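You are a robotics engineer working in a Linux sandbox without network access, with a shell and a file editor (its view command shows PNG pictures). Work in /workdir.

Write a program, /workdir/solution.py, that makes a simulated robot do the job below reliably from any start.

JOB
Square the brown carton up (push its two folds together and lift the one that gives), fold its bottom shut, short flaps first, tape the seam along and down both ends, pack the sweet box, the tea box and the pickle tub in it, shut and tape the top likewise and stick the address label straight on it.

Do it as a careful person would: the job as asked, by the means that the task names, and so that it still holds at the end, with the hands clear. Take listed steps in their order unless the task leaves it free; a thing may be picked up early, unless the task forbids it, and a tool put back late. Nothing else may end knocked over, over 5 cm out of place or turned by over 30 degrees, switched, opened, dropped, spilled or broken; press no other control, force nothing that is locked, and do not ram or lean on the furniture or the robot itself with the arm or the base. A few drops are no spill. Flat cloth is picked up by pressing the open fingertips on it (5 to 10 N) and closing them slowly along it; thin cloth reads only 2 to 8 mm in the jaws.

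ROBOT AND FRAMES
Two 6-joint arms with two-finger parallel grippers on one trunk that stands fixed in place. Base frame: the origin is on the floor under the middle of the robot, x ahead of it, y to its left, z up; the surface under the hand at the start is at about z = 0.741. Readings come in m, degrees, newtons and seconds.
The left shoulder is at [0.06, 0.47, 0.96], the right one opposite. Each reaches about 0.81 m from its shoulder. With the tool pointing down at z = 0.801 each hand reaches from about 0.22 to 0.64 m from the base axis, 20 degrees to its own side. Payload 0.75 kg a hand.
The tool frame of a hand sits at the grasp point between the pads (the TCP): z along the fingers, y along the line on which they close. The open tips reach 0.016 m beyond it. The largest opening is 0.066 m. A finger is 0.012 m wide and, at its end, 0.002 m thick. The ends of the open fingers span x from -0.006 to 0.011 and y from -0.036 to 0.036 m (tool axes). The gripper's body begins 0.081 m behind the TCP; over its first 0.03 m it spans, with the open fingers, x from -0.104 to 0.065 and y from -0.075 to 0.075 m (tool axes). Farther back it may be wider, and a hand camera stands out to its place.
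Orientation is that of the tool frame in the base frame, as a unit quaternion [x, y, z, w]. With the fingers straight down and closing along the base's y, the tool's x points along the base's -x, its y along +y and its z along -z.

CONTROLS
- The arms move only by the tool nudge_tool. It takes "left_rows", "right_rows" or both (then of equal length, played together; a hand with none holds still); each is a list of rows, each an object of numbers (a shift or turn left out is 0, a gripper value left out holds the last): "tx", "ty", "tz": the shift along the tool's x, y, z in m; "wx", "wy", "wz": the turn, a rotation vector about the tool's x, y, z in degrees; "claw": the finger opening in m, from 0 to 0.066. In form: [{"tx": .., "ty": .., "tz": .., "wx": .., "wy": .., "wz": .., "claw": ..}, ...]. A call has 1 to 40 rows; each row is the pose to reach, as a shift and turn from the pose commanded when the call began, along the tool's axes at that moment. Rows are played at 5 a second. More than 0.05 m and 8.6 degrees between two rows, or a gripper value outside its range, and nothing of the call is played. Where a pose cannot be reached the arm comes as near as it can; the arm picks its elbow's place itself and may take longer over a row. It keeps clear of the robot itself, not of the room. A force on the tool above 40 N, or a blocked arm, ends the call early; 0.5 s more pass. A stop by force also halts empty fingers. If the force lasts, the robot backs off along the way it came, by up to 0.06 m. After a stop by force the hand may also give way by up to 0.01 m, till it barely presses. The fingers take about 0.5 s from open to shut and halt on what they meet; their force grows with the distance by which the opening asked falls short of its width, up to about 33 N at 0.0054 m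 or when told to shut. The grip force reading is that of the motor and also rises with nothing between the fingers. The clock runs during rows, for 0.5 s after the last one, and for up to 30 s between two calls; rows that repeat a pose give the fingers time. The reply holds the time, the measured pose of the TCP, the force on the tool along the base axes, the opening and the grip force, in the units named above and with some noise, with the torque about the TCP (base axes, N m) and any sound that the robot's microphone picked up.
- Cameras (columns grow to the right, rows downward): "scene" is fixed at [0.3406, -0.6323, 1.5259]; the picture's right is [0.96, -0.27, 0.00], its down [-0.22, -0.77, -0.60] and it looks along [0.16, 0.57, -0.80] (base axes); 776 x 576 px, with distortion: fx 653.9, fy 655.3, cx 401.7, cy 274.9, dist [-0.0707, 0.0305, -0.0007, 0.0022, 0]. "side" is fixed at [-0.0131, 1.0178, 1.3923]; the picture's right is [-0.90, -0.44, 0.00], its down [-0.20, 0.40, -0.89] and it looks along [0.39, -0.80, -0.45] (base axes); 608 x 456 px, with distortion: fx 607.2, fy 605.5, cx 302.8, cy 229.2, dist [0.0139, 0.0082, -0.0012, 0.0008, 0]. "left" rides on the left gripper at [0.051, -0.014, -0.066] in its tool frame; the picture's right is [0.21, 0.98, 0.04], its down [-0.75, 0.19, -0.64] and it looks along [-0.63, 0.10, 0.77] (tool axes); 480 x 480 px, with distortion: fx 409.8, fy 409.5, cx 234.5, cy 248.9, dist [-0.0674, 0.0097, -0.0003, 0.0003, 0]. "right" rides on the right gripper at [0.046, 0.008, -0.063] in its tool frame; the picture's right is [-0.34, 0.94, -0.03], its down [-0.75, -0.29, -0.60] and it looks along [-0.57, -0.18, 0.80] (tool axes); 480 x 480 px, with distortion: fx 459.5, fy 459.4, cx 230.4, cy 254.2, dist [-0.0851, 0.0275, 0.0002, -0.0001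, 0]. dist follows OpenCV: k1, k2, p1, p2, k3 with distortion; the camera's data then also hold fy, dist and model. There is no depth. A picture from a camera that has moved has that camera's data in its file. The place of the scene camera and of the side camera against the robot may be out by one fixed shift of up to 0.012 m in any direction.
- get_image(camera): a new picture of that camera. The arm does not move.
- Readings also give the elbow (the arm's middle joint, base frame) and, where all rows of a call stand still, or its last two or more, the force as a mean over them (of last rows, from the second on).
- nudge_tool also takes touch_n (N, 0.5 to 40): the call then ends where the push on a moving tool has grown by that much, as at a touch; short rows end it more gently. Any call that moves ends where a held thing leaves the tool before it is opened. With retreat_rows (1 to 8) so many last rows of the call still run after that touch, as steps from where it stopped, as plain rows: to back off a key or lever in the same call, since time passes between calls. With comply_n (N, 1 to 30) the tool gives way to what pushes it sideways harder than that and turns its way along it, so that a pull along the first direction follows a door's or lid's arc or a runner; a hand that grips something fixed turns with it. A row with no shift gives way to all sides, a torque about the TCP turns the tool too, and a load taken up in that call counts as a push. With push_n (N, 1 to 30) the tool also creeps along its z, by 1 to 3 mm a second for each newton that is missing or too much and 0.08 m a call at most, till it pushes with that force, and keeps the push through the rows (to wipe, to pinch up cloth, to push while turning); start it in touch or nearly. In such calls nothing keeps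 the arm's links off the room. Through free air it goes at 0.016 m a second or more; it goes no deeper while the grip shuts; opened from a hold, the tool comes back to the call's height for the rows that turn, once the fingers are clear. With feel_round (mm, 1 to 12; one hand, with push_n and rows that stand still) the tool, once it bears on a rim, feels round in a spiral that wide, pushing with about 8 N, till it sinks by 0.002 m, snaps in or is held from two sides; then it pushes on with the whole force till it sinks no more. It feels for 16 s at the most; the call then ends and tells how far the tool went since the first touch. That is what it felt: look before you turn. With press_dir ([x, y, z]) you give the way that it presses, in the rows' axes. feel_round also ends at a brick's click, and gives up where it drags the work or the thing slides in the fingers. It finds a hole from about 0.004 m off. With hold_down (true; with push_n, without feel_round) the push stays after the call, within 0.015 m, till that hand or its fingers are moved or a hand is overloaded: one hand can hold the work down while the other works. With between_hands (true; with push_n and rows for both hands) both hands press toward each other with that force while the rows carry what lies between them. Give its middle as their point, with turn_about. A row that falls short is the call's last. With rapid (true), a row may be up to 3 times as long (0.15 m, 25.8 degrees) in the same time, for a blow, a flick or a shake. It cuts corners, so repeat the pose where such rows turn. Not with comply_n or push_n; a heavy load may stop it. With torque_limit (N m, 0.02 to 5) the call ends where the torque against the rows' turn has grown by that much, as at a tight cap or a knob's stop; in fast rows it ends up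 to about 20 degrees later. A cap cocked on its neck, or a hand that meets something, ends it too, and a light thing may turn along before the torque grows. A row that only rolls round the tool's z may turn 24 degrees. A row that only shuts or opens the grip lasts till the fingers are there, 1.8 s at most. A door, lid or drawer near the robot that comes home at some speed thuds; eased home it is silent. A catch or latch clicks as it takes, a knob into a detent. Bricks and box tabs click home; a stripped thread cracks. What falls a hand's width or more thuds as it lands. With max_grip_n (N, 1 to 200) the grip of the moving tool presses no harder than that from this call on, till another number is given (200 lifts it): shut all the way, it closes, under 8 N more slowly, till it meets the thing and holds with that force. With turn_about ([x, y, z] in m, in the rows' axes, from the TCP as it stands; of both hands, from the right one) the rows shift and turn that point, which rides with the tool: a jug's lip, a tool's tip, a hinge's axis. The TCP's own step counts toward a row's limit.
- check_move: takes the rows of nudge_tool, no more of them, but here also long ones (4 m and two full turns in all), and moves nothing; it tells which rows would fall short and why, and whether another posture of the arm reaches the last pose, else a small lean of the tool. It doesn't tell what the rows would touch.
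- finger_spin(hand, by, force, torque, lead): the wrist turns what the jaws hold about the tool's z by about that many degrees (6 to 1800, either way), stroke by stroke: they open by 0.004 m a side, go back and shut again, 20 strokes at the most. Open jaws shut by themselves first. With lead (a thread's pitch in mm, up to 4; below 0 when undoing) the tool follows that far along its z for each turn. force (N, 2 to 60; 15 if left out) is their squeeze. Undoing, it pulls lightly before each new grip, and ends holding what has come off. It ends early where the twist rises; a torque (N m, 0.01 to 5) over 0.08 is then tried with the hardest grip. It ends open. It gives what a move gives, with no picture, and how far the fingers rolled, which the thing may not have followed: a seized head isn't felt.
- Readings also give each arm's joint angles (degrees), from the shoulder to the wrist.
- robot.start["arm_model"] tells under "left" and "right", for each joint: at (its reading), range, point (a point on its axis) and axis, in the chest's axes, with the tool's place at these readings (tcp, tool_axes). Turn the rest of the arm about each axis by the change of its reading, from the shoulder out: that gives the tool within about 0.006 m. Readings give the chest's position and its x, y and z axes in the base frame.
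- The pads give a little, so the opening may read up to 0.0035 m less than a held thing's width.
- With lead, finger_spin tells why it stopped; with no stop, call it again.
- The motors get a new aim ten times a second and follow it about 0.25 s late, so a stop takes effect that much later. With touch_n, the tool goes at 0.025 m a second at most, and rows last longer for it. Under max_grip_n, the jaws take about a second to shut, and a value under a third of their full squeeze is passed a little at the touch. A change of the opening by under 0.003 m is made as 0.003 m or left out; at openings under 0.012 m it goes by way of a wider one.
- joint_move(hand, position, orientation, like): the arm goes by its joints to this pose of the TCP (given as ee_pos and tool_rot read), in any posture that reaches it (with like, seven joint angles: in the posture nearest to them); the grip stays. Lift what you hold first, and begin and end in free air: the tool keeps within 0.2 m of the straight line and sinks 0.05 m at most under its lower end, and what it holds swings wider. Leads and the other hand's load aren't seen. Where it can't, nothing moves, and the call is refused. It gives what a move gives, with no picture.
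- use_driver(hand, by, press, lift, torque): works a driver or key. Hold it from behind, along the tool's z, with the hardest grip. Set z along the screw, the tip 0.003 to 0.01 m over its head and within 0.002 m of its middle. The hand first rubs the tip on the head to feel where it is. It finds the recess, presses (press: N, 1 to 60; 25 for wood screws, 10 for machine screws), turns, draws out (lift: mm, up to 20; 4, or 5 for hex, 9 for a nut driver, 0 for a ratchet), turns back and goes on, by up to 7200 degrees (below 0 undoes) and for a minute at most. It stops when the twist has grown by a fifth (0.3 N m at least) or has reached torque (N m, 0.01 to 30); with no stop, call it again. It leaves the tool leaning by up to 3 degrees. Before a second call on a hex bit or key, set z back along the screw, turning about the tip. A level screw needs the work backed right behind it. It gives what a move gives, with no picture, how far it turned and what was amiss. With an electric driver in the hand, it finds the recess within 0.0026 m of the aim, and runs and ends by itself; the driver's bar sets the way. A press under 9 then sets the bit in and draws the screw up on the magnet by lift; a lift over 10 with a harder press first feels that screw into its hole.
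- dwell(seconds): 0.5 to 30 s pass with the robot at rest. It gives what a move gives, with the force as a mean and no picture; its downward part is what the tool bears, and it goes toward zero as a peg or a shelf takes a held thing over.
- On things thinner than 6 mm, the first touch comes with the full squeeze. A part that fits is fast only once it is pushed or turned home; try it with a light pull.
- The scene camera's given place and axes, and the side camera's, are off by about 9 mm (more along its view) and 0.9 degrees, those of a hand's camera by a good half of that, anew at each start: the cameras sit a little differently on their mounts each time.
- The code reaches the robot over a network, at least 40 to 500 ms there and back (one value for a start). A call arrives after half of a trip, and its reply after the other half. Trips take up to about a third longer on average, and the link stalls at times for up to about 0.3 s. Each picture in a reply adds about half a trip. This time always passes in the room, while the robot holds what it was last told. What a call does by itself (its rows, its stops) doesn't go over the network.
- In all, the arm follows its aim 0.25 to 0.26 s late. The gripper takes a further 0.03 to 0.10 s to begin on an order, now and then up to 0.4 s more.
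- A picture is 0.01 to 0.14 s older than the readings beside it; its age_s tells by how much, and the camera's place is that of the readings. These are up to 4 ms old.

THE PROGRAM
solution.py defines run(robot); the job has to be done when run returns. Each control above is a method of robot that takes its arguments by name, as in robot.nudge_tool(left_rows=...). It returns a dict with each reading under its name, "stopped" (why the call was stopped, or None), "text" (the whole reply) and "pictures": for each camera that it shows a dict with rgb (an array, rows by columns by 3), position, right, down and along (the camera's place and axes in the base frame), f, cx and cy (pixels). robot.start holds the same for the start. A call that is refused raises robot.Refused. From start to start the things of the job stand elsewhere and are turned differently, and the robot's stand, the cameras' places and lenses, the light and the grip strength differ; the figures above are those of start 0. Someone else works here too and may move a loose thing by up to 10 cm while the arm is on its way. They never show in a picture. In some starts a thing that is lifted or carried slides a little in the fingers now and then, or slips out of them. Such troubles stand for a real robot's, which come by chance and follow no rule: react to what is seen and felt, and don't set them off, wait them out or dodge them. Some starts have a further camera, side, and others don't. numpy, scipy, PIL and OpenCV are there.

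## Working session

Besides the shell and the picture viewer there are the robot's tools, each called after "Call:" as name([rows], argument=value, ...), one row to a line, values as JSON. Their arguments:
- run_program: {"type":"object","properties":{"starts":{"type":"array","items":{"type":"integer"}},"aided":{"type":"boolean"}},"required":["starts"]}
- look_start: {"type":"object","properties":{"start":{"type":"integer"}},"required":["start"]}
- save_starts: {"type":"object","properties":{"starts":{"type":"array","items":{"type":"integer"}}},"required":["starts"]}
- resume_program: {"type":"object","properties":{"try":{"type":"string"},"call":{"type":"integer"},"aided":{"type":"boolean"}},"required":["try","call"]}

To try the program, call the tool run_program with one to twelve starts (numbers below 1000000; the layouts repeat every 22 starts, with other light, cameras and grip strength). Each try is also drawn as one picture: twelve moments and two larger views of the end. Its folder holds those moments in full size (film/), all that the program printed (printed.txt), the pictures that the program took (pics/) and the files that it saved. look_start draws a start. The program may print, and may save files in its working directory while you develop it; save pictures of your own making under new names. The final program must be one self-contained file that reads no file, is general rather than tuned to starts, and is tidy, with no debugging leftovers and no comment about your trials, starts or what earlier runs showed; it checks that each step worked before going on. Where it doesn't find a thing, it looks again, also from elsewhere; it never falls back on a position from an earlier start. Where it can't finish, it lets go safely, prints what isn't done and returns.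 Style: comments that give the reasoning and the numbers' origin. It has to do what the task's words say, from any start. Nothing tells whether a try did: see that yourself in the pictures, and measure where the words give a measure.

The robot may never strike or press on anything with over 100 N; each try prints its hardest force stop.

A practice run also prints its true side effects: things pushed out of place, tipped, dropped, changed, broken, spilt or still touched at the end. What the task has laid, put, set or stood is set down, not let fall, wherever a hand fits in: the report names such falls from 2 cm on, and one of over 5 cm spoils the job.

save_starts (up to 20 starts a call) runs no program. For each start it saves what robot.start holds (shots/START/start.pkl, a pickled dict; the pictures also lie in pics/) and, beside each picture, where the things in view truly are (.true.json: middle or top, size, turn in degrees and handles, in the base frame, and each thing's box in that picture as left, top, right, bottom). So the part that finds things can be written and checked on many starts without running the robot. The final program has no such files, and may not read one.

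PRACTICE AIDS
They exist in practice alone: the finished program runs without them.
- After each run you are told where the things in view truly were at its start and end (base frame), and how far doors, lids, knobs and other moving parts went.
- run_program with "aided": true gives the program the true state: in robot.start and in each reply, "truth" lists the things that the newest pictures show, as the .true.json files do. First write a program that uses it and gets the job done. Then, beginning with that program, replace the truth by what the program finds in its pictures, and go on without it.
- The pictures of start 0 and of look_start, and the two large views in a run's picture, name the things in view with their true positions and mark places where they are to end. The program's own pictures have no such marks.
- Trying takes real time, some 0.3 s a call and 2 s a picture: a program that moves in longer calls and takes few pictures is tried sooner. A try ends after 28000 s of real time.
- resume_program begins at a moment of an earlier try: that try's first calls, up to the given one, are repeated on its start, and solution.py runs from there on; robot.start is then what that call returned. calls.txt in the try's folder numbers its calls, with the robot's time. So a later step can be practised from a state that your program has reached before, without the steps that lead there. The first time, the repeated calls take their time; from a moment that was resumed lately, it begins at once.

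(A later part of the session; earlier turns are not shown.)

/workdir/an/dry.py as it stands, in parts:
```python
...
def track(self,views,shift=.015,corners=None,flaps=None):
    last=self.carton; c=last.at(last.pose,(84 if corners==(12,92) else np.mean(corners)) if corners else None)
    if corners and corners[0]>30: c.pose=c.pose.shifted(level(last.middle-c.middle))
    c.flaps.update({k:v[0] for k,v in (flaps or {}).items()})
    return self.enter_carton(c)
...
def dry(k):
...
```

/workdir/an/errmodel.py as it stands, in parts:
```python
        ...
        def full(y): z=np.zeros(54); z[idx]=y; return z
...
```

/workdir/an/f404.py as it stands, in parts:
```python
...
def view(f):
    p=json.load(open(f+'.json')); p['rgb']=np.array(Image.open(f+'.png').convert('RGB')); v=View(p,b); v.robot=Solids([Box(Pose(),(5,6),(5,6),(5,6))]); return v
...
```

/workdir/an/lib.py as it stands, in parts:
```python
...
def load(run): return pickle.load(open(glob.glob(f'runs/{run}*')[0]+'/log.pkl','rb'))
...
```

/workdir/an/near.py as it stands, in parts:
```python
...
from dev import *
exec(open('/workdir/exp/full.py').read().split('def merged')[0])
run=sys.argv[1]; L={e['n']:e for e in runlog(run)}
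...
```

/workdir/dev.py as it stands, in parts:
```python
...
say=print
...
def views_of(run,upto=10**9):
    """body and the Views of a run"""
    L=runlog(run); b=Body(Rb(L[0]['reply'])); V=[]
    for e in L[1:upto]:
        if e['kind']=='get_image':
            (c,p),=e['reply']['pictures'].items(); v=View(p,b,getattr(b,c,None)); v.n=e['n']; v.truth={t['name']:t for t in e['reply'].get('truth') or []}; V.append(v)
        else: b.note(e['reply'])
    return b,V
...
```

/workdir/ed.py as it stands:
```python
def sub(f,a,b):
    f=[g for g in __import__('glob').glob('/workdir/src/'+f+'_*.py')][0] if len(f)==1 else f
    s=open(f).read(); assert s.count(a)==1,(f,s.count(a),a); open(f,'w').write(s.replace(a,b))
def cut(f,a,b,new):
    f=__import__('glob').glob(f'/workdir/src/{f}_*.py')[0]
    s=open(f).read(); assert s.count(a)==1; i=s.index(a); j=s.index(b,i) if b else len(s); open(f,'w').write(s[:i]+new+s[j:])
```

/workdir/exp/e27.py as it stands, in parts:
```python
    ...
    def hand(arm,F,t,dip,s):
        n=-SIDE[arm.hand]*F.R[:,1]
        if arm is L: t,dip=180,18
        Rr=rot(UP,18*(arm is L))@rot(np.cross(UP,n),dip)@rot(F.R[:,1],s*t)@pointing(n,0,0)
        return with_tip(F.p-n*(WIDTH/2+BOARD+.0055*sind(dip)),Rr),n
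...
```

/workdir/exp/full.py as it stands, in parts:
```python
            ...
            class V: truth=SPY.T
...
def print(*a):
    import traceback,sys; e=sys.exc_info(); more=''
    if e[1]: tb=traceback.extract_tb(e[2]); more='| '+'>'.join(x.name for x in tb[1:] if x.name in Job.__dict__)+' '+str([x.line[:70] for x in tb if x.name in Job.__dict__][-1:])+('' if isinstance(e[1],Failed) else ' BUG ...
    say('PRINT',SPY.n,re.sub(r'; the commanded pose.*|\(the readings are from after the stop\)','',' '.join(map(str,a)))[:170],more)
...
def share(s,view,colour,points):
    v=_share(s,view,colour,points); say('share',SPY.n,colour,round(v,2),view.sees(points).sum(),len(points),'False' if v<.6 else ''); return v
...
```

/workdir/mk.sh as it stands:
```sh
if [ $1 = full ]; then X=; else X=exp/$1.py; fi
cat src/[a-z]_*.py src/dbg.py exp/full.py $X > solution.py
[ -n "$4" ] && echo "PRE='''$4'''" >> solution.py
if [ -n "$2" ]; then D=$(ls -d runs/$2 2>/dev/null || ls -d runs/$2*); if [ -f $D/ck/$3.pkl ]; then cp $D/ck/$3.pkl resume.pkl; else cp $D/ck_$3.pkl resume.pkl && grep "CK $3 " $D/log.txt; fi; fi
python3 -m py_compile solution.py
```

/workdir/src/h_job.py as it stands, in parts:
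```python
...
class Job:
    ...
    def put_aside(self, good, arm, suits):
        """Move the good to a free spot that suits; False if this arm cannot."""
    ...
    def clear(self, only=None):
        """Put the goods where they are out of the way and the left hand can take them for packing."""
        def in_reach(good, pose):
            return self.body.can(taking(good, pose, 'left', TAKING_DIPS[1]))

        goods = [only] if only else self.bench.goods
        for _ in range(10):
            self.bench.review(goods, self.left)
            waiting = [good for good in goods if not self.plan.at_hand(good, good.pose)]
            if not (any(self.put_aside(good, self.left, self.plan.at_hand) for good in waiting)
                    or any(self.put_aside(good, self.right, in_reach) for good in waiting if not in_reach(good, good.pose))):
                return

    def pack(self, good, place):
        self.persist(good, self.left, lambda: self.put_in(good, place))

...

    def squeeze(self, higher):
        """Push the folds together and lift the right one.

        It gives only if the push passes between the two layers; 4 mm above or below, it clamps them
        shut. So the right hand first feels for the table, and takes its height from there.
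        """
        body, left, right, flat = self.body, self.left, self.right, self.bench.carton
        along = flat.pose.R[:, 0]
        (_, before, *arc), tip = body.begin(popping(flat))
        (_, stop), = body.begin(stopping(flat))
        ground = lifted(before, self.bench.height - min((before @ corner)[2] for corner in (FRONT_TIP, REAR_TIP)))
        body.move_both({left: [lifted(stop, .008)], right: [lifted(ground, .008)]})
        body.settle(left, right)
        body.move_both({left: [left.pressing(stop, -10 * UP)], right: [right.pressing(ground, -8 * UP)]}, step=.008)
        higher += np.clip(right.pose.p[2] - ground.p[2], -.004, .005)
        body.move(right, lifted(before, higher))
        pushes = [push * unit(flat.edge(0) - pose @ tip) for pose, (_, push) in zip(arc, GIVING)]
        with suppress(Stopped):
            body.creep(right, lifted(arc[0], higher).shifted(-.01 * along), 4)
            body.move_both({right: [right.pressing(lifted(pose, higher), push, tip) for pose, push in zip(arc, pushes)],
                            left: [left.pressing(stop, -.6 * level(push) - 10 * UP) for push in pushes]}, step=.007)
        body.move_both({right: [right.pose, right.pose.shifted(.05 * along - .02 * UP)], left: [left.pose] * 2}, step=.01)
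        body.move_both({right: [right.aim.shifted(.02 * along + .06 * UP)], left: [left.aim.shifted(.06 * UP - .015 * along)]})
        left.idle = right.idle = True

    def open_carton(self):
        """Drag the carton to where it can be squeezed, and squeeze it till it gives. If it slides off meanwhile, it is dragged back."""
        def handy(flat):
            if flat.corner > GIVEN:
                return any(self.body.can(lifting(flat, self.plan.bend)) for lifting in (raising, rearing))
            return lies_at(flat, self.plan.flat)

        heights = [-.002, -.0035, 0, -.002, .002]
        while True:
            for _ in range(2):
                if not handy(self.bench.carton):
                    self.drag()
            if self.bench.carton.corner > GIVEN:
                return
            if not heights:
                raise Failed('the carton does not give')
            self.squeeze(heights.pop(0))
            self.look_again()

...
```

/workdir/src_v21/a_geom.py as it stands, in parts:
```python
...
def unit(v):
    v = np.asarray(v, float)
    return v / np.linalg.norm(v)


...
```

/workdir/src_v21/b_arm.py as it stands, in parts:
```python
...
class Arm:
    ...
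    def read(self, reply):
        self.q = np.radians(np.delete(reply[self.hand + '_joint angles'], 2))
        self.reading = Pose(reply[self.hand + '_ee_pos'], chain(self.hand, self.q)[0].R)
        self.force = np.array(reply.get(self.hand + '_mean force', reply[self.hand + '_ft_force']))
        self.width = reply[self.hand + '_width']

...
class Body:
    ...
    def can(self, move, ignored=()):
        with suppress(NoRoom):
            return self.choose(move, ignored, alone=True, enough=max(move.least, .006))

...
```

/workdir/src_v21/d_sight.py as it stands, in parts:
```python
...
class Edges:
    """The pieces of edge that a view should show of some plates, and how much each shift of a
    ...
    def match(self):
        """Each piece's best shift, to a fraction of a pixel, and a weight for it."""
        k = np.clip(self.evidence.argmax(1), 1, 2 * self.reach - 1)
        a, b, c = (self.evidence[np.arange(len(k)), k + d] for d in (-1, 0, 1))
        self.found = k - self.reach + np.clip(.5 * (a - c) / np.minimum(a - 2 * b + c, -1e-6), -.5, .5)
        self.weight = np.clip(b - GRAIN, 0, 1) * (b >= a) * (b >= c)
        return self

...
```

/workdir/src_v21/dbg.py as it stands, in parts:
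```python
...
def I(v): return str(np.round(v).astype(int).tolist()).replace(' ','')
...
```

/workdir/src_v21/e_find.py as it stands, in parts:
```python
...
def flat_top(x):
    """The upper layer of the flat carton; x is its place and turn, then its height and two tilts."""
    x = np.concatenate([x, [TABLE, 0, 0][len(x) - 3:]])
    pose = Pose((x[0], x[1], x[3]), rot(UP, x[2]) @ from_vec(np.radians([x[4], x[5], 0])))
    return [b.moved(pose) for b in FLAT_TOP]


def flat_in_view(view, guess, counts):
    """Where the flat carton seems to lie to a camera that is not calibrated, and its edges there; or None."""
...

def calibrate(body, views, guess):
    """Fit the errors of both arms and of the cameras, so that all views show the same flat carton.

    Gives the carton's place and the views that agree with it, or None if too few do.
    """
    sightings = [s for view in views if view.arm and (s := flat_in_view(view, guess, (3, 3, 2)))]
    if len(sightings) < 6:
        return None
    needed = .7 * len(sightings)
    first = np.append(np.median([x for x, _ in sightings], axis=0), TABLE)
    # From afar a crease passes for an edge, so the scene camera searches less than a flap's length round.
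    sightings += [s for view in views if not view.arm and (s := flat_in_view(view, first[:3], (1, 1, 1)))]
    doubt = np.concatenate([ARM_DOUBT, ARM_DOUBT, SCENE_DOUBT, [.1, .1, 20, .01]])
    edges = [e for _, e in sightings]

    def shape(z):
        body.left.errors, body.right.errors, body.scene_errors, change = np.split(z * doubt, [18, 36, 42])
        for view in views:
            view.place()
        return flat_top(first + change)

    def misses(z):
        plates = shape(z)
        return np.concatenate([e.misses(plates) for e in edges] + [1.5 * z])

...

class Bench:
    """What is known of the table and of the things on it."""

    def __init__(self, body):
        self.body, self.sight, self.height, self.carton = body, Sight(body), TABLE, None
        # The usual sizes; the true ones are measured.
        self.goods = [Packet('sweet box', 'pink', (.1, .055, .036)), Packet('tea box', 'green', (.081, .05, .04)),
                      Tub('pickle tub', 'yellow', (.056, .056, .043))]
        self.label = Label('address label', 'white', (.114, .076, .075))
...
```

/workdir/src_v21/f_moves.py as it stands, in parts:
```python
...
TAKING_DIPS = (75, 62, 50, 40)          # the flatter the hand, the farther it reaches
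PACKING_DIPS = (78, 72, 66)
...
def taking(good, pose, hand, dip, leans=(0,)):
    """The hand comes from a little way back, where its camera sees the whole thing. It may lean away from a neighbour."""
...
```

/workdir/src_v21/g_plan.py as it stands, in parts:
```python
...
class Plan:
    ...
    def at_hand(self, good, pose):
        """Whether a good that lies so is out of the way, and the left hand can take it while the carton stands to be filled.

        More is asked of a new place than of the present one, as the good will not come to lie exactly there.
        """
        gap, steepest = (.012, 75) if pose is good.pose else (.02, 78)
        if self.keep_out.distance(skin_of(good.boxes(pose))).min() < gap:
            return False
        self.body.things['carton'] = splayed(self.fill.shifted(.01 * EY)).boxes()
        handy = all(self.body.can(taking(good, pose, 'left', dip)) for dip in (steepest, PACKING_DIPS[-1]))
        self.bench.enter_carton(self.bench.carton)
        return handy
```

```bash
cd /workdir && cat > e101.py <<'E'
from ed import sub
sub('g','''        gap, steepest = (.012, 75) if pose is good.pose else (.02, 78)
''','''        def reached(dip):
            return self.body.can(taking(good, pose, 'left', dip))

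        gap, enough = (.012, any) if pose is good.pose else (.02, all)
''')
sub('g',"handy = all(self.body.can(taking(good, pose, 'left', dip)) for dip in (steepest, PACKING_DIPS[-1]))",
        "handy = enough(map(reached, (PACKING_DIPS[0], TAKING_DIPS[0]))) and reached(PACKING_DIPS[-1])")
sub('h','''                    or any(self.put_aside(good, self.right, in_reach) for good in waiting if not in_reach(good, good.pose))):
                return
''','''                    or any(self.put_aside(good, self.right, in_reach) for good in waiting if not in_reach(good, good.pose))):
                return
            # They take turns, so that one which is hard to place does not hold up the others.
            goods = goods[1:] + goods[:1]
''')
sub('e','''def calibrate(body, views, guess):''','''def calibrate(body, views, guess, spare):''')
sub('e','''    Gives the carton's place and the views that agree with it, or None if too few do.
''','''    Gives the carton's place and the views that agree with it; None if more than `spare` views of either arm do not.
''')
sub('e','''    needed = .7 * len(sightings)
''','')
sub('e','''    edges = [e for _, e in sightings]

    def shape(z):''','''
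    def shape(z):''')
s=open('src/e_find.py').read(); a=s.index('    def misses(z):'); b=s.index('class Bench:')
s=s[:a]+'''    def misses(z, edges):
        plates = shape(z)
        return np.concatenate([e.misses(plates) for e in edges] + [1.5 * z])

    def fit(edges):
        """From these matches on: how many pieces of edge the fit explains, the fit, and the views that agree with it."""
        z = np.zeros(len(doubt))
        for scale, reach in ((20, 0), (3, 0), (2, 12), (2, 8), (1, 6), (1, 3), (.7, 2)):
            z = np.clip(least_squares(misses, z, loss='cauchy' if reach > 6 else 'soft_l1', f_scale=scale, max_nfev=6, args=(edges,)).x, -4, 4)
            if reach:
                plates = shape(z)
                edges = [Edges(view, plates, reach).match() for view in views]
        return sum(e.hits(plates).sum() for e in edges), z, [e.view for e in edges if e.share(plates) > .45]

    trusted = [edges for _, edges in sightings]
    hits, z, good = fit(trusted)
    # One wrong match can lead a whole arm astray. So while any of its views disagrees, its matches are left out in turn.
    for _, doubtful in sightings:
        if any(view.arm and view.arm is doubtful.view.arm for view in views if view not in good):
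            others = [edges for edges in trusted if edges is not doubtful]
            if (without := fit(others))[0] > hits:
                trusted, (hits, z, good) = others, without
    shape(z)
    for arm in body.arms:
        agree = [view in good for view in views if view.arm is arm]
        if sum(agree) < max(3, len(agree) - spare):
            return None
    return first + (z * doubt)[42:], [view for view in good if view.arm or np.abs(z[36:42]).max() < 3.5]


'''+s[b:]
open('src/e_find.py','w').write(s)
sub('e','calibrate(body, views, guess):\n                return','calibrate(body, views, guess, 1 + attempt):\n                return')
sub('h','    def squeeze(self, higher):','    def squeeze(self, higher, harder):')
sub('h','pushes = [push * unit(','pushes = [harder * push * unit(')
sub('h','''        heights = [-.002, -.0035, 0, -.002, .002]
''','''        squeezes = [(-.002, 1), (-.0035, 1.15), (0, 1.3), (-.002, 1.4), (.002, 1.3)]
''')
sub('h','if not heights:','if not squeezes:')
sub('h','self.squeeze(heights.pop(0))','self.squeeze(*squeezes.pop(0))')
E
./py e101.py
python3 - <<'E'
s=open('/workdir/an/dry.py').read()
s=s.replace("c.flaps.update({k:v[0] for k,v in (flaps or {}).items()})","c.flaps.update({k:(last.flaps[k] if tuple(v)==(0,18,34,50) else v[0]) for k,v in (flaps or {}).items()})")
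open('/workdir/an/dry.py','w').write(s)
s=open('/workdir/exp/full.py').read()
s+='''_calibrate=calibrate
def calibrate(body,views,*a):
    t0=time.time(); r=_calibrate(body,views,*a); s=f'CAL {time.time()-t0:.0f}s '
    if r: P=flat_top(r[0]); s+=' '.join((v.arm.hand[0] if v.arm else 's')+str(round(100*Edges(v,P,2).match().share(P))) for v in views)
    say(s,*(I(np.degrees(a.errors[[0,1,2,3,4,5,9,10,11]])*10) for a in body.arms)); return r
'''
open('/workdir/exp/full.py','w').write(s)
E
cat > an/cal4.py <<'E'
import dev
from dev import *
dev.runlog=lambda r:pickle.load(open(f'surv/{r}.pkl','rb'))
for f in sorted(glob.glob(f'surv/{sys.argv[2]}.pkl'))[int(sys.argv[1])::2]:
    run=f[5:-4]; body,V=views_of(run); guess=flat_in_view(V[1],[.43,-.16,-90],(6,7,5))[0]
    sc=[k for k,v in enumerate(V) if not v.arm]
    views=V[sc[2]+1:sc[3]-1]+V[sc[3]+1:sc[4]-1]+[V[k] for k in (0,*sc[2:])]
    t0=time.time(); r=calibrate(body,views,guess,1); s=f'{run} {time.time()-t0:.0f}s '
    if r: P=flat_top(r[0]); s+=' '.join((v.arm.hand[0] if v.arm else 's')+str(round(100*Edges(v,P,2).match().share(P))) for v in views)
    print(s,*(I(np.degrees(a.errors[[0,1,2,3,4,5,9,10,11]])*10) for a in body.arms),flush=True)
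E
(./py an/cal4.py 0 '*' > /tmp/c0.txt 2>&1 &) ; timeout 400 ./py an/cal4.py 1 '*' > /tmp/c1.txt 2>&1; sleep 40; cat /tmp/c0.txt /tmp/c1.txt
ls runs/103_start404/ck | sort -n | awk '$1+0>190 && $1+0<205' | tr '\n' ' '
```

```text
103_start306 11s r82 r78 r75 r73 r57 r77 l75 l77 l78 l81 l73 s84 s80 s83 s85 [1,1,5,-18,4,28,1,3,-1] [-9,1,2,42,-1,-7,4,-2,-3]
103_start338 17s r77 r71 r75 r84 r73 r83 l80 l76 l77 l64 l71 l71 s87 s87 s87 s87 [10,-1,-3,-20,-30,-33,-3,6,-3] [-4,3,-7,-5,19,-2,3,0,-2]
103_start382 11s r73 r79 r78 r79 r76 r81 l81 l73 l50 l60 l75 l59 s86 s87 s88 s88 [9,-1,-3,-21,-30,-28,-3,6,-3] [-4,5,-8,-5,18,-3,2,-1,-2]
103_start404 20s r85 r81 r80 r76 r68 r84 l63 l63 l49 l71 l50 s88 s82 s83 s83 [10,0,-3,-20,-30,-23,-2,2,-3] [-1,4,-7,-6,19,1,2,-1,0]
103_start316 12s r77 r77 r75 r81 r79 r80 l74 l78 l62 l68 l60 s78 s80 s78 s78 [11,-1,-3,-20,-30,-16,-2,3,-3] [-2,5,-7,-5,19,-4,2,0,-1]
103_start360 17s r72 r72 r74 r75 r68 r83 l77 l73 l61 l67 l71 l62 s86 s87 s87 s88 [10,-1,-3,-20,-30,-25,-2,5,-3] [-2,4,-7,-5,19,-9,1,-1,-2]
103_start402 9s r55 r83 r72 r60 r72 r70 l75 l86 l66 l75 l73 s87 s74 s85 s85 [-3,2,-12,41,-4,10,-2,7,2] [9,9,1,-70,16,-26,-4,-5,3]
103_start409 16s r79 r78 r71 r70 r80 r64 l79 l84 l76 l70 l64 l76 s89 s73 s87 s88 [7,8,-2,-37,6,12,0,-5,-3] [-3,-1,-5,8,16,8,5,7,-2]
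191.pkl 192.pkl 193.pkl 194.pkl 195.pkl 198.pkl 199.pkl 200.pkl 201.pkl 202.pkl 203.pkl 204.pkl 
```

```bash
cd /workdir && sh mk.sh full 103_start404 198 && echo "STOP=4" >> solution.py; grep -n "def begin(robot" -A16 src/dbg.py | cut -c1-200
```

```text
44:def begin(robot,make):
45-    global SPY
46-    import sys,types
47-    m=sys.modules.get(Pose.__module__) or sys.modules.setdefault(Pose.__module__,types.ModuleType(Pose.__module__))
48-    for k,v in list(globals().items()):
49-        if isinstance(v,type) and v.__module__==Pose.__module__: setattr(m,k,v)
50-    if robot.start.get('time')==0:
51-        SPY=Spy(robot); job=make(SPY)
52-    else:
53-        n,T,job=unp('/workdir/resume.pkl'); SPY=Spy(robot,n,T); getattr(job,'body',job).robot=SPY
54-    SPY.body=getattr(job,'body',job)
55-    return job
56-def tbox(t,grow=0):
57-    h=np.array(t['size'])/2+grow; return [Box(placed(t['centre'],t['yaw']),*zip(-h,h))]
58-def world0(b):
59-    for a in b.arms: a.errors=cal0(a.hand); a.take_stock()
60-    b.things={n:tbox(SPY.T[n]) for n in('sweet box','tea box','pickle tub')}
```

Call:
resume_program(try="103_start404", call=198, aided=true)

```text
start 404: the program ran to its end; ended at 868 s after 266 calls; force stops 0; side effects: none; picture: runs/105_start404/film.png
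truly, at the start (base frame, m): brown carton middle [0.351, -0.248, 0.743], turned -106.0 degrees; sweet box middle [0.34, 0.116, 0.759], turned 96.0 degrees; brown carton inside top [0.308, -0.235, 0.82], turned -106.0 degrees; tea box middle [0.413, 0.008, 0.761], turned 146.0 degrees; pickle tub middle [0.288, -0.042, 0.764], turned -104.0 degrees; address label middle [0.539, -0.07, 0.817], turned -96.0 degrees; brown carton left bottom flap middle [0.278, -0.195, 0.75], turned to 0.0 degrees (shut 90.0, open 0.0); brown carton front bottom flap middle [0.266, -0.223, 0.743], turned to 0.0 degrees (shut 90.0, open 0.0); brown carton left wall middle [0.359, -0.219, 0.75], turned to 2.0 degrees (shut 90.0, open 0.0); leaflet middle [0.577, -0.415, 0.874], turned -99.0 degrees; brown carton back top flap middle [0.395, -0.416, 0.752], turned to 0.0 degrees (shut 90.0, open 0.0); brown carton back wall middle [0.31, -0.392, 0.752], turned to 178.0 degrees (shut 90.0, open 0.0); label feeder middle [0.565, -0.073, 0.779], turned -96.0 degrees; brown carton right top flap middle [0.383, -0.444, 0.746], turned to -0.0 degrees (shut 90.0, open 0.0); brown carton front top flap middle [0.436, -0.272, 0.743], turned to 0.0 degrees (shut 90.0, open 0.0); brown carton left top flap middle [0.441, -0.242, 0.75], turned to 0.0 degrees (shut 90.0, open 0.0)
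truly, at the end (base frame, m): brown carton middle [0.312, -0.123, 0.743], turned -78.0 degrees; sweet box middle [0.583, 0.161, 0.759], turned 150.0 degrees; brown carton inside top [0.268, -0.132, 0.82], turned -78.0 degrees; tea box middle [0.666, 0.315, 0.761], turned 166.0 degrees; pickle tub middle [0.354, 0.403, 0.764], turned -91.0 degrees; address label middle [0.539, -0.07, 0.817], turned -96.0 degrees; brown carton back bottom flap middle [0.254, -0.281, 0.79], turned to 0.1 degrees (shut 90.0, open 0.0); brown carton right bottom flap middle [0.265, -0.314, 0.765], turned to 0.3 degrees (shut 90.0, open 0.0); brown carton left wall middle [0.305, -0.09, 0.768], turned to 16.5 degrees (shut 90.0, open 0.0); brown carton left bottom flap middle [0.222, -0.107, 0.768], turned to 1.3 degrees (shut 90.0, open 0.0); brown carton back wall middle [0.341, -0.263, 0.79], turned to 163.5 degrees (shut 90.0, open 0.0); brown carton left top flap middle [0.388, -0.072, 0.769], turned to -0.7 degrees (shut 90.0, open 0.0); brown carton right wall middle [0.348, -0.296, 0.765], turned to 16.5 degrees (shut 90.0, open 0.0); brown carton front bottom flap middle [0.225, -0.141, 0.743], turned to -0.3 degrees (shut 90.0, open 0.0); brown carton front top flap middle [0.399, -0.104, 0.743], turned to 0.5 degrees (shut 90.0, open 0.0); brown carton back top flap middle [0.428, -0.245, 0.79], turned to -1.1 degrees (shut 90.0, open 0.0)
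truly, parts that move: brown carton left bottom flap turns from 90 (shut) to 0 (open) degrees: 0 at the start, -1.1 to 9.1 on the way, 1.3 at the end; brown carton front bottom flap turns from 90 (shut) to 0 (open) degrees: 0 at the start, -5.2 to 1.3 on the way, -0.3 at the end; brown carton left wall turns from 90 (shut) to 0 (open) degrees: 2 at the start, 2 to 56.3 on the way, 16.5 at the end; brown carton back top flap turns from 90 (shut) to 0 (open) degrees: 0 at the start, -1.4 to 0.6 on the way, -1.1 at the end; brown carton back wall turns from 90 (shut) to 0 (open) degrees: 178 at the start, 123.7 to 178 on the way, 163.5 at the end; brown carton right top flap turns from 90 (shut) to 0 (open) degrees: -0 at the start, -0.1 to 0.7 on the way, 0.1 at the end; brown carton front top flap turns from 90 (shut) to 0 (open) degrees: 0 at the start, 0 to 1 on the way, 0.5 at the end; brown carton left top flap turns from 90 (shut) to 0 (open) degrees: 0 at the start, -0.8 to 0 on the way, -0.7 at the end
```

```bash
cd /workdir && ls runs | tail -1; cut -c1-200 runs/105_start404/log.txt | head -20; ./py an/squeeze.py '105*' | cut -c1-200; cp final_v21.py solution.py
```

```text
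105_start404
== CK s3 #198 t=369.5
-- opening the carton
track #219 v3 1s share 0.58 moved [4,17,-1] 2 corner 2 flaps [] | ERR [2,1,-1] 0.0 true corner 2 tilt 0 flaps []
track #231 v2 0s share 0.76 moved [0,3,0] -0 corner 2 flaps [] | ERR [1,0,0] -0.2 true corner 2 tilt 0 flaps []
track #252 v3 1s share 0.62 moved [1,13,-2] 1 corner 2 flaps [] | ERR [2,2,-2] 0.1 true corner 2 tilt 0 flaps []
track #264 v2 0s share 0.84 moved [-2,2,-1] 0 corner 2 flaps [] | ERR [1,0,0] -0.1 true corner 2 tilt 0 flaps []
track #285 v3 1s share 0.60 moved [7,19,-1] 4 corner 1 flaps [] | ERR [2,2,-2] 0.2 true corner 2 tilt 0 flaps []
track #297 v2 0s share 0.73 moved [-1,1,-1] -0 corner 2 flaps [] | ERR [1,0,0] 0.0 true corner 2 tilt 0 flaps []
track #318 v3 1s share 0.58 moved [3,14,0] 1 corner 2 flaps [] | ERR [2,2,-2] 0.2 true corner 3 tilt 0 flaps []
track #330 v2 0s share 0.80 moved [-2,1,-1] 0 corner 2 flaps [] | ERR [1,0,-1] -0.0 true corner 2 tilt 0 flaps []
track #351 v3 1s share 0.58 moved [8,18,-1] 3 corner 2 flaps [] | ERR [3,2,-2] 0.1 true corner 2 tilt 0 flaps []
track #363 v2 0s share 0.74 moved [-1,1,0] -1 corner 2 flaps [] | ERR [1,0,0] -0.1 true corner 2 tilt 0 flaps []
PRINT 363 Trouble with opening the carton: the carton does not give | open_carton ["raise Failed('the carton does not give')"]
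track #378 v3 1s share 0.66 moved [0,2,-1] -0 corner 1 flaps [] | ERR [1,2,-1] -0.1 true corner 2 tilt 0 flaps []
track #398 v3 1s share 0.60 moved [-1,13,-1] -1 corner 3 flaps [] | ERR [3,2,-2] 0.2 true corner 3 tilt 0 flaps []
track #410 v2 0s share 0.77 moved [-5,0,0] 0 corner 2 flaps [] | ERR [1,1,0] -0.0 true corner 2 tilt 0 flaps []
track #431 v3 1s share 0.49 moved [9,20,-1] 5 corner 1 flaps [] | ERR [2,2,-2] -0.4 true corner 2 tilt 0 flaps []
track #443 v2 0s share 0.72 moved [2,3,-1] -1 corner 2 flaps [] | ERR [1,1,-1] 0.0 true corner 2 tilt 0 flaps []
track #464 v3 1s share 0.39 moved [6,14,18] 1 corner 16 flaps [] | ERR [3,0,-1] 0.4 true corner 16 tilt 0 flaps []
real 521
105_start404 #210 C[300,-125,743] y-77 R [253,32,7] [254,-34,7] x[-97,0,24] L [-141,53,-5] [-112,-7,-6] z[33,16,-93]x[-84,-40,-37] -> 20 2.0 [5,-27,4]
105_start404 #243 C[301,-122,743] y-77 R [253,28,6] [252,-38,5] x[-97,1,24] L [-113,31,-6] [-114,-35,-6] z[36,-1,-93]x[-93,1,-36] -> 20 2.0 [0,-33,7]
105_start404 #276 C[298,-124,743] y-77 R [253,32,10] [253,-34,10] x[-97,0,24] L [-141,55,-6] [-113,-5,-6] z[32,16,-93]x[-85,-39,-36] -> 20 2.0 [5,-28,3]
105_start404 #309 C[301,-123,744] y-78 R [253,32,6] [253,-34,6] x[-97,0,24] L [-112,30,-7] [-112,-36,-7] z[36,0,-93]x[-93,0,-36] -> 15 12.3 [6,-31,7]
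105_start404 #342 C[299,-123,743] y-77 R [253,31,12] [252,-35,11] x[-97,1,24] L [-140,53,-5] [-113,-7,-6] z[32,15,-93]x[-85,-39,-36] -> 21 2.0 [5,-28,4]
105_start404 #389 C[302,-122,743] y-79 R [253,33,8] [253,-33,8] x[-97,0,24] L [-114,29,-6] [-114,-37,-6] z[36,0,-93]x[-93,0,-36] -> 15 13.2 [5,-27,5]
```

```bash
cd /workdir && for f in runs/08[2-9]*/log.txt runs/09*/log.txt; do n=$(awk '/^-- opening/{f=1;next} /^--/{f=0} f&&/^track/&&/ v3 /' $f | wc -l); [ $n -gt 0 ] && echo -n "$(echo $f | sed 's/runs.//;s/_start/:/;s/.log.txt//')=$n "; done; echo; grep -n "def finger_points" -B8 -A12 src/[a-b]_*.py | cut -d- -f3- | cut -c1-170; rm -f resume.pkl; sh mk.sh full; echo "STOP=5" >> solution.py
```

```text
084:101=1 084:102=1 084:104=1 084:105=3 084:106=1 084:107=3 084:110=1 084:114=1 084:115=1 084:119=1 084:87=1 086:204=1 086:207=1 091:121=1 091:134=1 091:151=1 091:153=1 091:159=1 091:185=1 091:188=1 091:189=1 091:191=1 091:204=1 092:153=1 092:204=1 092:212=1 092:213=1 092:214=1 092:215=1 092:216=2 092:217=1 092:218=1 092:219=1 092:220=1 092:221=1 094:304=1 094:305=1 094:306=3 095:304=1 095:305=1 095:306=2 095:312=1 095:313=1 095:314=1 095:315=3 095:316=1 095:317=2 095:318=3 095:319=3 095:320=1 


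def with_tip(point, R, tip=TIP):
    """The tool's pose that puts a point of the fingers at `point`."""
    return Pose(point - R @ tip, R)


@lru_cache(maxsize=None)
src/a_geom.py:271:def finger_points(opening):
    """Points on both fingers, which widen from the tip; each row is z, x range, inner and outer face."""
    shape = np.array([[.0155, -.001, .010, 0, .002], [-.040, -.023, .021, .002, .026], [-.076, -.023, .021, .004, .026]])
    points = []
    for z in (.0155, .008, 0, -.01, -.02, -.03, -.04, -.055, -.07):
        x0, x1, y0, y1 = (np.interp(-z, -shape[:, 0], shape[:, k]) for k in range(1, 5))
        points += [(x, s * (opening / 2 + y), z) for x in (x0, (x0 + x1) / 2, x1) for y in (y0, y1) for s in (-1, 1)]
    return np.array(points)


BODY_POINTS = np.concatenate([box.skin(.022) for box in BODY])
LINK_RADIUS = .036
```

Call:
run_program(starts=[404], aided=true)

```text
start 404: the program ran to its end; ended at 563 s after 302 calls; force stops 0; side effects: none; picture: runs/106_start404/film.png
truly, at the start (base frame, m): brown carton middle [0.351, -0.248, 0.743], turned -106.0 degrees; sweet box middle [0.34, 0.116, 0.759], turned 96.0 degrees; brown carton inside top [0.308, -0.235, 0.82], turned -106.0 degrees; tea box middle [0.413, 0.008, 0.761], turned 146.0 degrees; pickle tub middle [0.288, -0.042, 0.764], turned -104.0 degrees; address label middle [0.539, -0.07, 0.817], turned -96.0 degrees; brown carton left bottom flap middle [0.278, -0.195, 0.75], turned to 0.0 degrees (shut 90.0, open 0.0); brown carton front bottom flap middle [0.266, -0.223, 0.743], turned to 0.0 degrees (shut 90.0, open 0.0); brown carton left wall middle [0.359, -0.219, 0.75], turned to 2.0 degrees (shut 90.0, open 0.0); leaflet middle [0.577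, -0.415, 0.874], turned -99.0 degrees; brown carton back top flap middle [0.395, -0.416, 0.752], turned to 0.0 degrees (shut 90.0, open 0.0); brown carton back wall middle [0.31, -0.392, 0.752], turned to 178.0 degrees (shut 90.0, open 0.0); label feeder middle [0.565, -0.073, 0.779], turned -96.0 degrees; brown carton right top flap middle [0.383, -0.444, 0.746], turned to -0.0 degrees (shut 90.0, open 0.0); brown carton front top flap middle [0.436, -0.272, 0.743], turned to 0.0 degrees (shut 90.0, open 0.0); brown carton left top flap middle [0.441, -0.242, 0.75], turned to 0.0 degrees (shut 90.0, open 0.0)
truly, at the end (base frame, m): brown carton middle [0.287, -0.061, 0.868], turned -98.0 degrees; sweet box middle [0.339, 0.368, 0.759], turned 50.0 degrees; brown carton inside top [0.363, -0.072, 0.912], turned -98.0 degrees; tea box middle [0.373, 0.509, 0.761], turned -138.0 degrees; pickle tub middle [0.514, 0.534, 0.764], turned 13.0 degrees; address label middle [0.539, -0.07, 0.817], turned -96.0 degrees; brown carton right bottom flap middle [0.347, -0.182, 0.953], turned to -0.3 degrees (shut 90.0, open 0.0); brown carton front bottom flap middle [0.287, -0.061, 0.957], turned to 0.2 degrees (shut 90.0, open 0.0); brown carton left bottom flap middle [0.372, 0.0, 0.937], turned to 53.8 degrees (shut 90.0, open 0.0); brown carton back bottom flap middle [0.438, -0.091, 0.957], turned to -0.3 degrees (shut 90.0, open 0.0); brown carton right wall middle [0.347, -0.182, 0.868], turned to 87.0 degrees (shut 90.0, open 0.0); brown carton left wall middle [0.378, 0.03, 0.868], turned to 87.0 degrees (shut 90.0, open 0.0); brown carton back wall middle [0.438, -0.091, 0.868], turned to 93.0 degrees (shut 90.0, open 0.0); brown carton left top flap middle [0.378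, 0.03, 0.783], turned to -0.5 degrees (shut 90.0, open 0.0); brown carton right top flap middle [0.347, -0.182, 0.783], turned to -0.1 degrees (shut 90.0, open 0.0); brown carton front top flap middle [0.287, -0.061, 0.779], turned to 0.3 degrees (shut 90.0, open 0.0)
truly, parts that move: brown carton left bottom flap turns from 90 (shut) to 0 (open) degrees: 0 at the start, 0 to 102.6 on the way, 53.8 at the end; brown carton front bottom flap turns from 90 (shut) to 0 (open) degrees: 0 at the start, -0.1 to 0.2 on the way, 0.2 at the end; brown carton left wall turns from 90 (shut) to 0 (open) degrees: 2 at the start, 2 to 135 on the way, 87 at the end; brown carton back top flap turns from 90 (shut) to 0 (open) degrees: 0 at the start, -0.4 to 1.3 on the way, 0.7 at the end; brown carton back wall turns from 90 (shut) to 0 (open) degrees: 178 at the start, 45 to 178 on the way, 93 at the end; brown carton right top flap turns from 90 (shut) to 0 (open) degrees: -0 at the start, -0.1 to -0 on the way, -0.1 at the end; brown carton front top flap turns from 90 (shut) to 0 (open) degrees: 0 at the start, 0 to 0.5 on the way, 0.3 at the end; brown carton left top flap turns from 90 (shut) to 0 (open) degrees: 0 at the start, -0.5 to 0.1 on the way, -0.5 at the end
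```

```bash
cd /workdir && cp final_v21.py solution.py; cut -c1-200 runs/106_start404/log.txt | grep -v "^==" | head -30; ./py an/squeeze.py '106*' | cut -c1-200
```

```text
-- finding the things
CAL 5s r83 r78 r81 r73 r63 r82 l70 l62 l51 l73 l50 s88 s81 s83 s83 [10,0,-4,-20,-30,-22,-1,2,-3] [-1,4,-7,-6,19,0,2,-1,-1]
gauge [1,2,0] 0.1
-- planning where to work
spot #87 tape gun False
spot #91 tape gun True ERR [-4,2] 1
bottom [340,-40,-18] bend [360,-60,-65] flat [360,-160,-87] fill [360,40,-10] top [345,-115,-44]
-- making room
spot #96 sweet box True ERR [7,0] -1
spot #100 tea box True ERR [5,-2] 0
spot #104 pickle tub True ERR [5,-1] -12
confirm #107 sweet box True ERR [6,-2] 0
share 110 pink 1.0 36 49 
spot #128 tea box True ERR [5,-1] 0
spot #132 pickle tub True ERR [5,-1] 1
spot #136 sweet box True ERR [11,1] -0
confirm #139 tea box True ERR [7,-2] -0
share 142 green 0.92 39 49 
spot #163 sweet box True ERR [10,1] 0
spot #167 tea box True ERR [12,2] 0
confirm #170 pickle tub True ERR [3,3] -6
share 173 yellow 0.83 46 49 
spot #191 sweet box True ERR [10,2] 0
spot #195 tea box True ERR [11,2] 0
spot #199 pickle tub True ERR [11,1] 13
-- opening the carton
TEXT 205 ["left hand out of reach, approached as far as the arm can: row 6 (row 6: the arm would meet the robot's body; short by 0.004 m and 0.0 degrees)"]
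track #212 v2 0s share 0.80 moved [0,0,-1] -0 corner 2 flaps [] | ERR [1,0,-1] -0.2 true corner 2 tilt 0 flaps []
track #234 v3 1s share 0.58 moved [-2,4,22] 2 corner 19 flaps [] | ERR [1,0,-1] -0.0 true corner 19 tilt 0 flaps []
-- squaring it up
106_start404 #225 C[356,-79,744] y-87 R [258,35,6] [257,-31,5] x[-97,2,24] L [-114,35,-1] [-115,-31,-1] z[38,0,-93]x[-93,0,-38] -> 0 59.1 [0,-7,2]
```

```bash
cd /workdir && ls && ls /tmp/unused.py; diff -rq src src_v21; wc -l src/*.py
```

```text
__pycache__
an
crop.py
dev.py
dryall.sh
e1.py
e100.py
e101.py
e_tmp.py
ed.py
exp
final_v17.py
final_v18.py
final_v21.py
last.sh
lg.sh
mk.sh
mock.py
mont.py
near.py
old
pics
py
res.py
runs
shots
sm.sh
solution.py
src
src_v11
src_v12
src_v13
src_v14
src_v15
src_v16
src_v17
src_v18
src_v19
src_v20
src_v21
start0
surv
tr.py
v
/tmp/unused.py
Files src/e_find.py and src_v21/e_find.py differ
Files src/g_plan.py and src_v21/g_plan.py differ
Files src/h_job.py and src_v21/h_job.py differ
   313 src/a_geom.py
   353 src/b_arm.py
   122 src/bot1.py
   186 src/c_things.py
    16 src/cal0.py
   318 src/d_sight.py
   129 src/dbg.py
   392 src/e_find.py
   458 src/f_moves.py
   160 src/g_plan.py
   854 src/h_job.py
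    43 src/kin.py
  3344 total
```

```bash
cd /workdir && cat dryall.sh; diff src_v21/e_find.py src/e_find.py; diff src_v21/g_plan.py src/g_plan.py; diff src_v21/h_job.py src/h_job.py
```

```text
# sh dryall.sh "flags" layouts...
F=$1; shift; rm -f /tmp/dry_*.txt
echo $@ | tr ' ' '\n' | xargs -P2 -I{} sh -c "./py an/dry.py {} $F > /tmp/dry_{}.txt 2>&1"
for k in $@; do cat /tmp/dry_$k.txt | cut -c1-330; done
32c32
< def calibrate(body, views, guess):
---
> def calibrate(body, views, guess, spare):
35c35
<     Gives the carton's place and the views that agree with it, or None if too few do.
---
>     Gives the carton's place and the views that agree with it; None if more than `spare` views of either arm do not.
40d39
<     needed = .7 * len(sightings)
45d43
<     edges = [e for _, e in sightings]
53c51
<     def misses(z):
---
>     def misses(z, edges):
57,65c55,78
<     z = np.zeros(len(doubt))
<     for scale, reach in ((20, 0), (3, 0), (1, 6), (1, 3), (.7, 2)):
<         z = np.clip(least_squares(misses, z, loss='soft_l1', f_scale=scale, max_nfev=6).x, -4, 4)
<         if reach:
<             plates = shape(z)
<             edges = [Edges(view, plates, reach).match() for view in views]
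<     good = [e.view for e in edges if e.share(plates) > .45 and (e.view.arm or np.abs(z[36:42]).max() < 3.5)]
<     counts = [sum(view.arm is arm for view in good) for arm in body.arms]
<     return (first + (z * doubt)[42:], good) if min(counts) >= 3 and sum(counts) > needed else None
---
>     def fit(edges):
>         """From these matches on: how many pieces of edge the fit explains, the fit, and the views that agree with it."""
>         z = np.zeros(len(doubt))
>         for scale, reach in ((20, 0), (3, 0), (2, 12), (2, 8), (1, 6), (1, 3), (.7, 2)):
>             z = np.clip(least_squares(misses, z, loss='cauchy' if reach > 6 else 'soft_l1', f_scale=scale, max_nfev=6, args=(edges,)).x, -4, 4)
>             if reach:
>                 plates = shape(z)
>                 edges = [Edges(view, plates, reach).match() for view in views]
>         return sum(e.hits(plates).sum() for e in edges), z, [e.view for e in edges if e.share(plates) > .45]
> 
>     trusted = [edges for _, edges in sightings]
>     hits, z, good = fit(trusted)
>     # One wrong match can lead a whole arm astray. So while any of its views disagrees, its matches are left out in turn.
>     for _, doubtful in sightings:
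>         if any(view.arm and view.arm is doubtful.view.arm for view in views if view not in good):
>             others = [edges for edges in trusted if edges is not doubtful]
>             if (without := fit(others))[0] > hits:
>                 trusted, (hits, z, good) = others, without
>     shape(z)
>     for arm in body.arms:
>         agree = [view in good for view in views if view.arm is arm]
>         if sum(agree) < max(3, len(agree) - spare):
>             return None
>     return first + (z * doubt)[42:], [view for view in good if view.arm or np.abs(z[36:42]).max() < 3.5]
311c324
<             if calibrated := calibrate(body, views, guess):
---
>             if calibrated := calibrate(body, views, guess, 1 + attempt):
151c151,154
<         gap, steepest = (.012, 75) if pose is good.pose else (.02, 78)
---
>         def reached(dip):
>             return self.body.can(taking(good, pose, 'left', dip))
> 
>         gap, enough = (.012, any) if pose is good.pose else (.02, all)
155c158
<         handy = all(self.body.can(taking(good, pose, 'left', dip)) for dip in (steepest, PACKING_DIPS[-1]))
---
>         handy = enough(map(reached, (PACKING_DIPS[0], TAKING_DIPS[0]))) and reached(PACKING_DIPS[-1])
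208a209,210
>             # They take turns, so that one which is hard to place does not hold up the others.
>             goods = goods[1:] + goods[:1]
259c261
<     def squeeze(self, higher):
---
>     def squeeze(self, higher, harder):
275c277
<         pushes = [push * unit(flat.edge(0) - pose @ tip) for pose, (_, push) in zip(arc, GIVING)]
---
>         pushes = [harder * push * unit(flat.edge(0) - pose @ tip) for pose, (_, push) in zip(arc, GIVING)]
291c293
<         heights = [-.002, -.0035, 0, -.002, .002]
---
>         squeezes = [(-.002, 1), (-.0035, 1.15), (0, 1.3), (-.002, 1.4), (.002, 1.3)]
298c300
<             if not heights:
---
>             if not squeezes:
300c302
<             self.squeeze(heights.pop(0))
---
>             self.squeeze(*squeezes.pop(0))
340,341c342,346
<         if not any(self.crease() for _ in range(3)):
<             raise Failed('the first short flap does not stay in')
---
>         # The first look is needed too, since the jaws draw the tube a little their way as they shut.
>         for _ in range(3):
>             if self.creased([self.left]):
>                 break
>             self.crease()
344c349,355
<         bench.watch(body.arms, corners=(80, 96), flaps={(LEFT, BOTTOM): (50, 34, 18)})
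---
>         if not self.creased(body.arms):
>             raise Failed('the first short flap does not stay in')
> 
>     def creased(self, arms):
>         """Find the tube, and see whether its first short flap leans in. In doubt, it counts as upright."""
>         corner = self.bench.carton.corner
>         return self.bench.watch(arms, corners=(corner - 10, corner + 10), flaps={(LEFT, BOTTOM): (0, 18, 34, 50)}).flaps[LEFT, BOTTOM] > CREASED
372a384
>         square.flaps[LEFT, BOTTOM] = DOWN - SPRING
374d385
<         return bench.watch([left], corners=(80, 96), flaps={(LEFT, BOTTOM): (50, 34, 18, 0)}).flaps[LEFT, BOTTOM] > CREASED
```

```bash
cd /workdir && rm -rf src_v22 && cp -r src src_v22 && cat src/[a-z]_*.py > solution.py && cp solution.py final_v22.py && python3 /tmp/unused.py; python3 -m py_compile solution.py && wc solution.py; (timeout 500 sh dryall.sh "-r" 0 8 2>&1 | tail -10)
```

```text
unused def run
unused arg corners size
3034 lines; longest 171
206 # The gripper's body in tool axes, measured in pictures: rail, camera, its bracket, the housing on
1175 TABLE = .741                    # the table's height as the task gives it, until it has been measured
1256 # The usual sizes; the true ones are measured.
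2061 def trial(self, cartons, moves, overhang, gap):
2080 return self.trial(cartons(spot), moves(spot), overhang, gap)
2084 return not play or all(self.trial(cartons(spot), moves(slip), overhang, gap + play) for slip in slips)
  3034  20036 157736 solution.py
0 OK bottom [433,-60,-32] bend [433,-60,-65] flat [473,-160,-72] fill [393,20,-10] top [433,-40,-25] | t=1180 n=522 cpu=32
8 OK bottom [340,-40,-18] bend [360,-60,-65] flat [360,-120,-87] fill [360,40,-18] top [340,-160,-55] | t=1281 n=568 cpu=104
```

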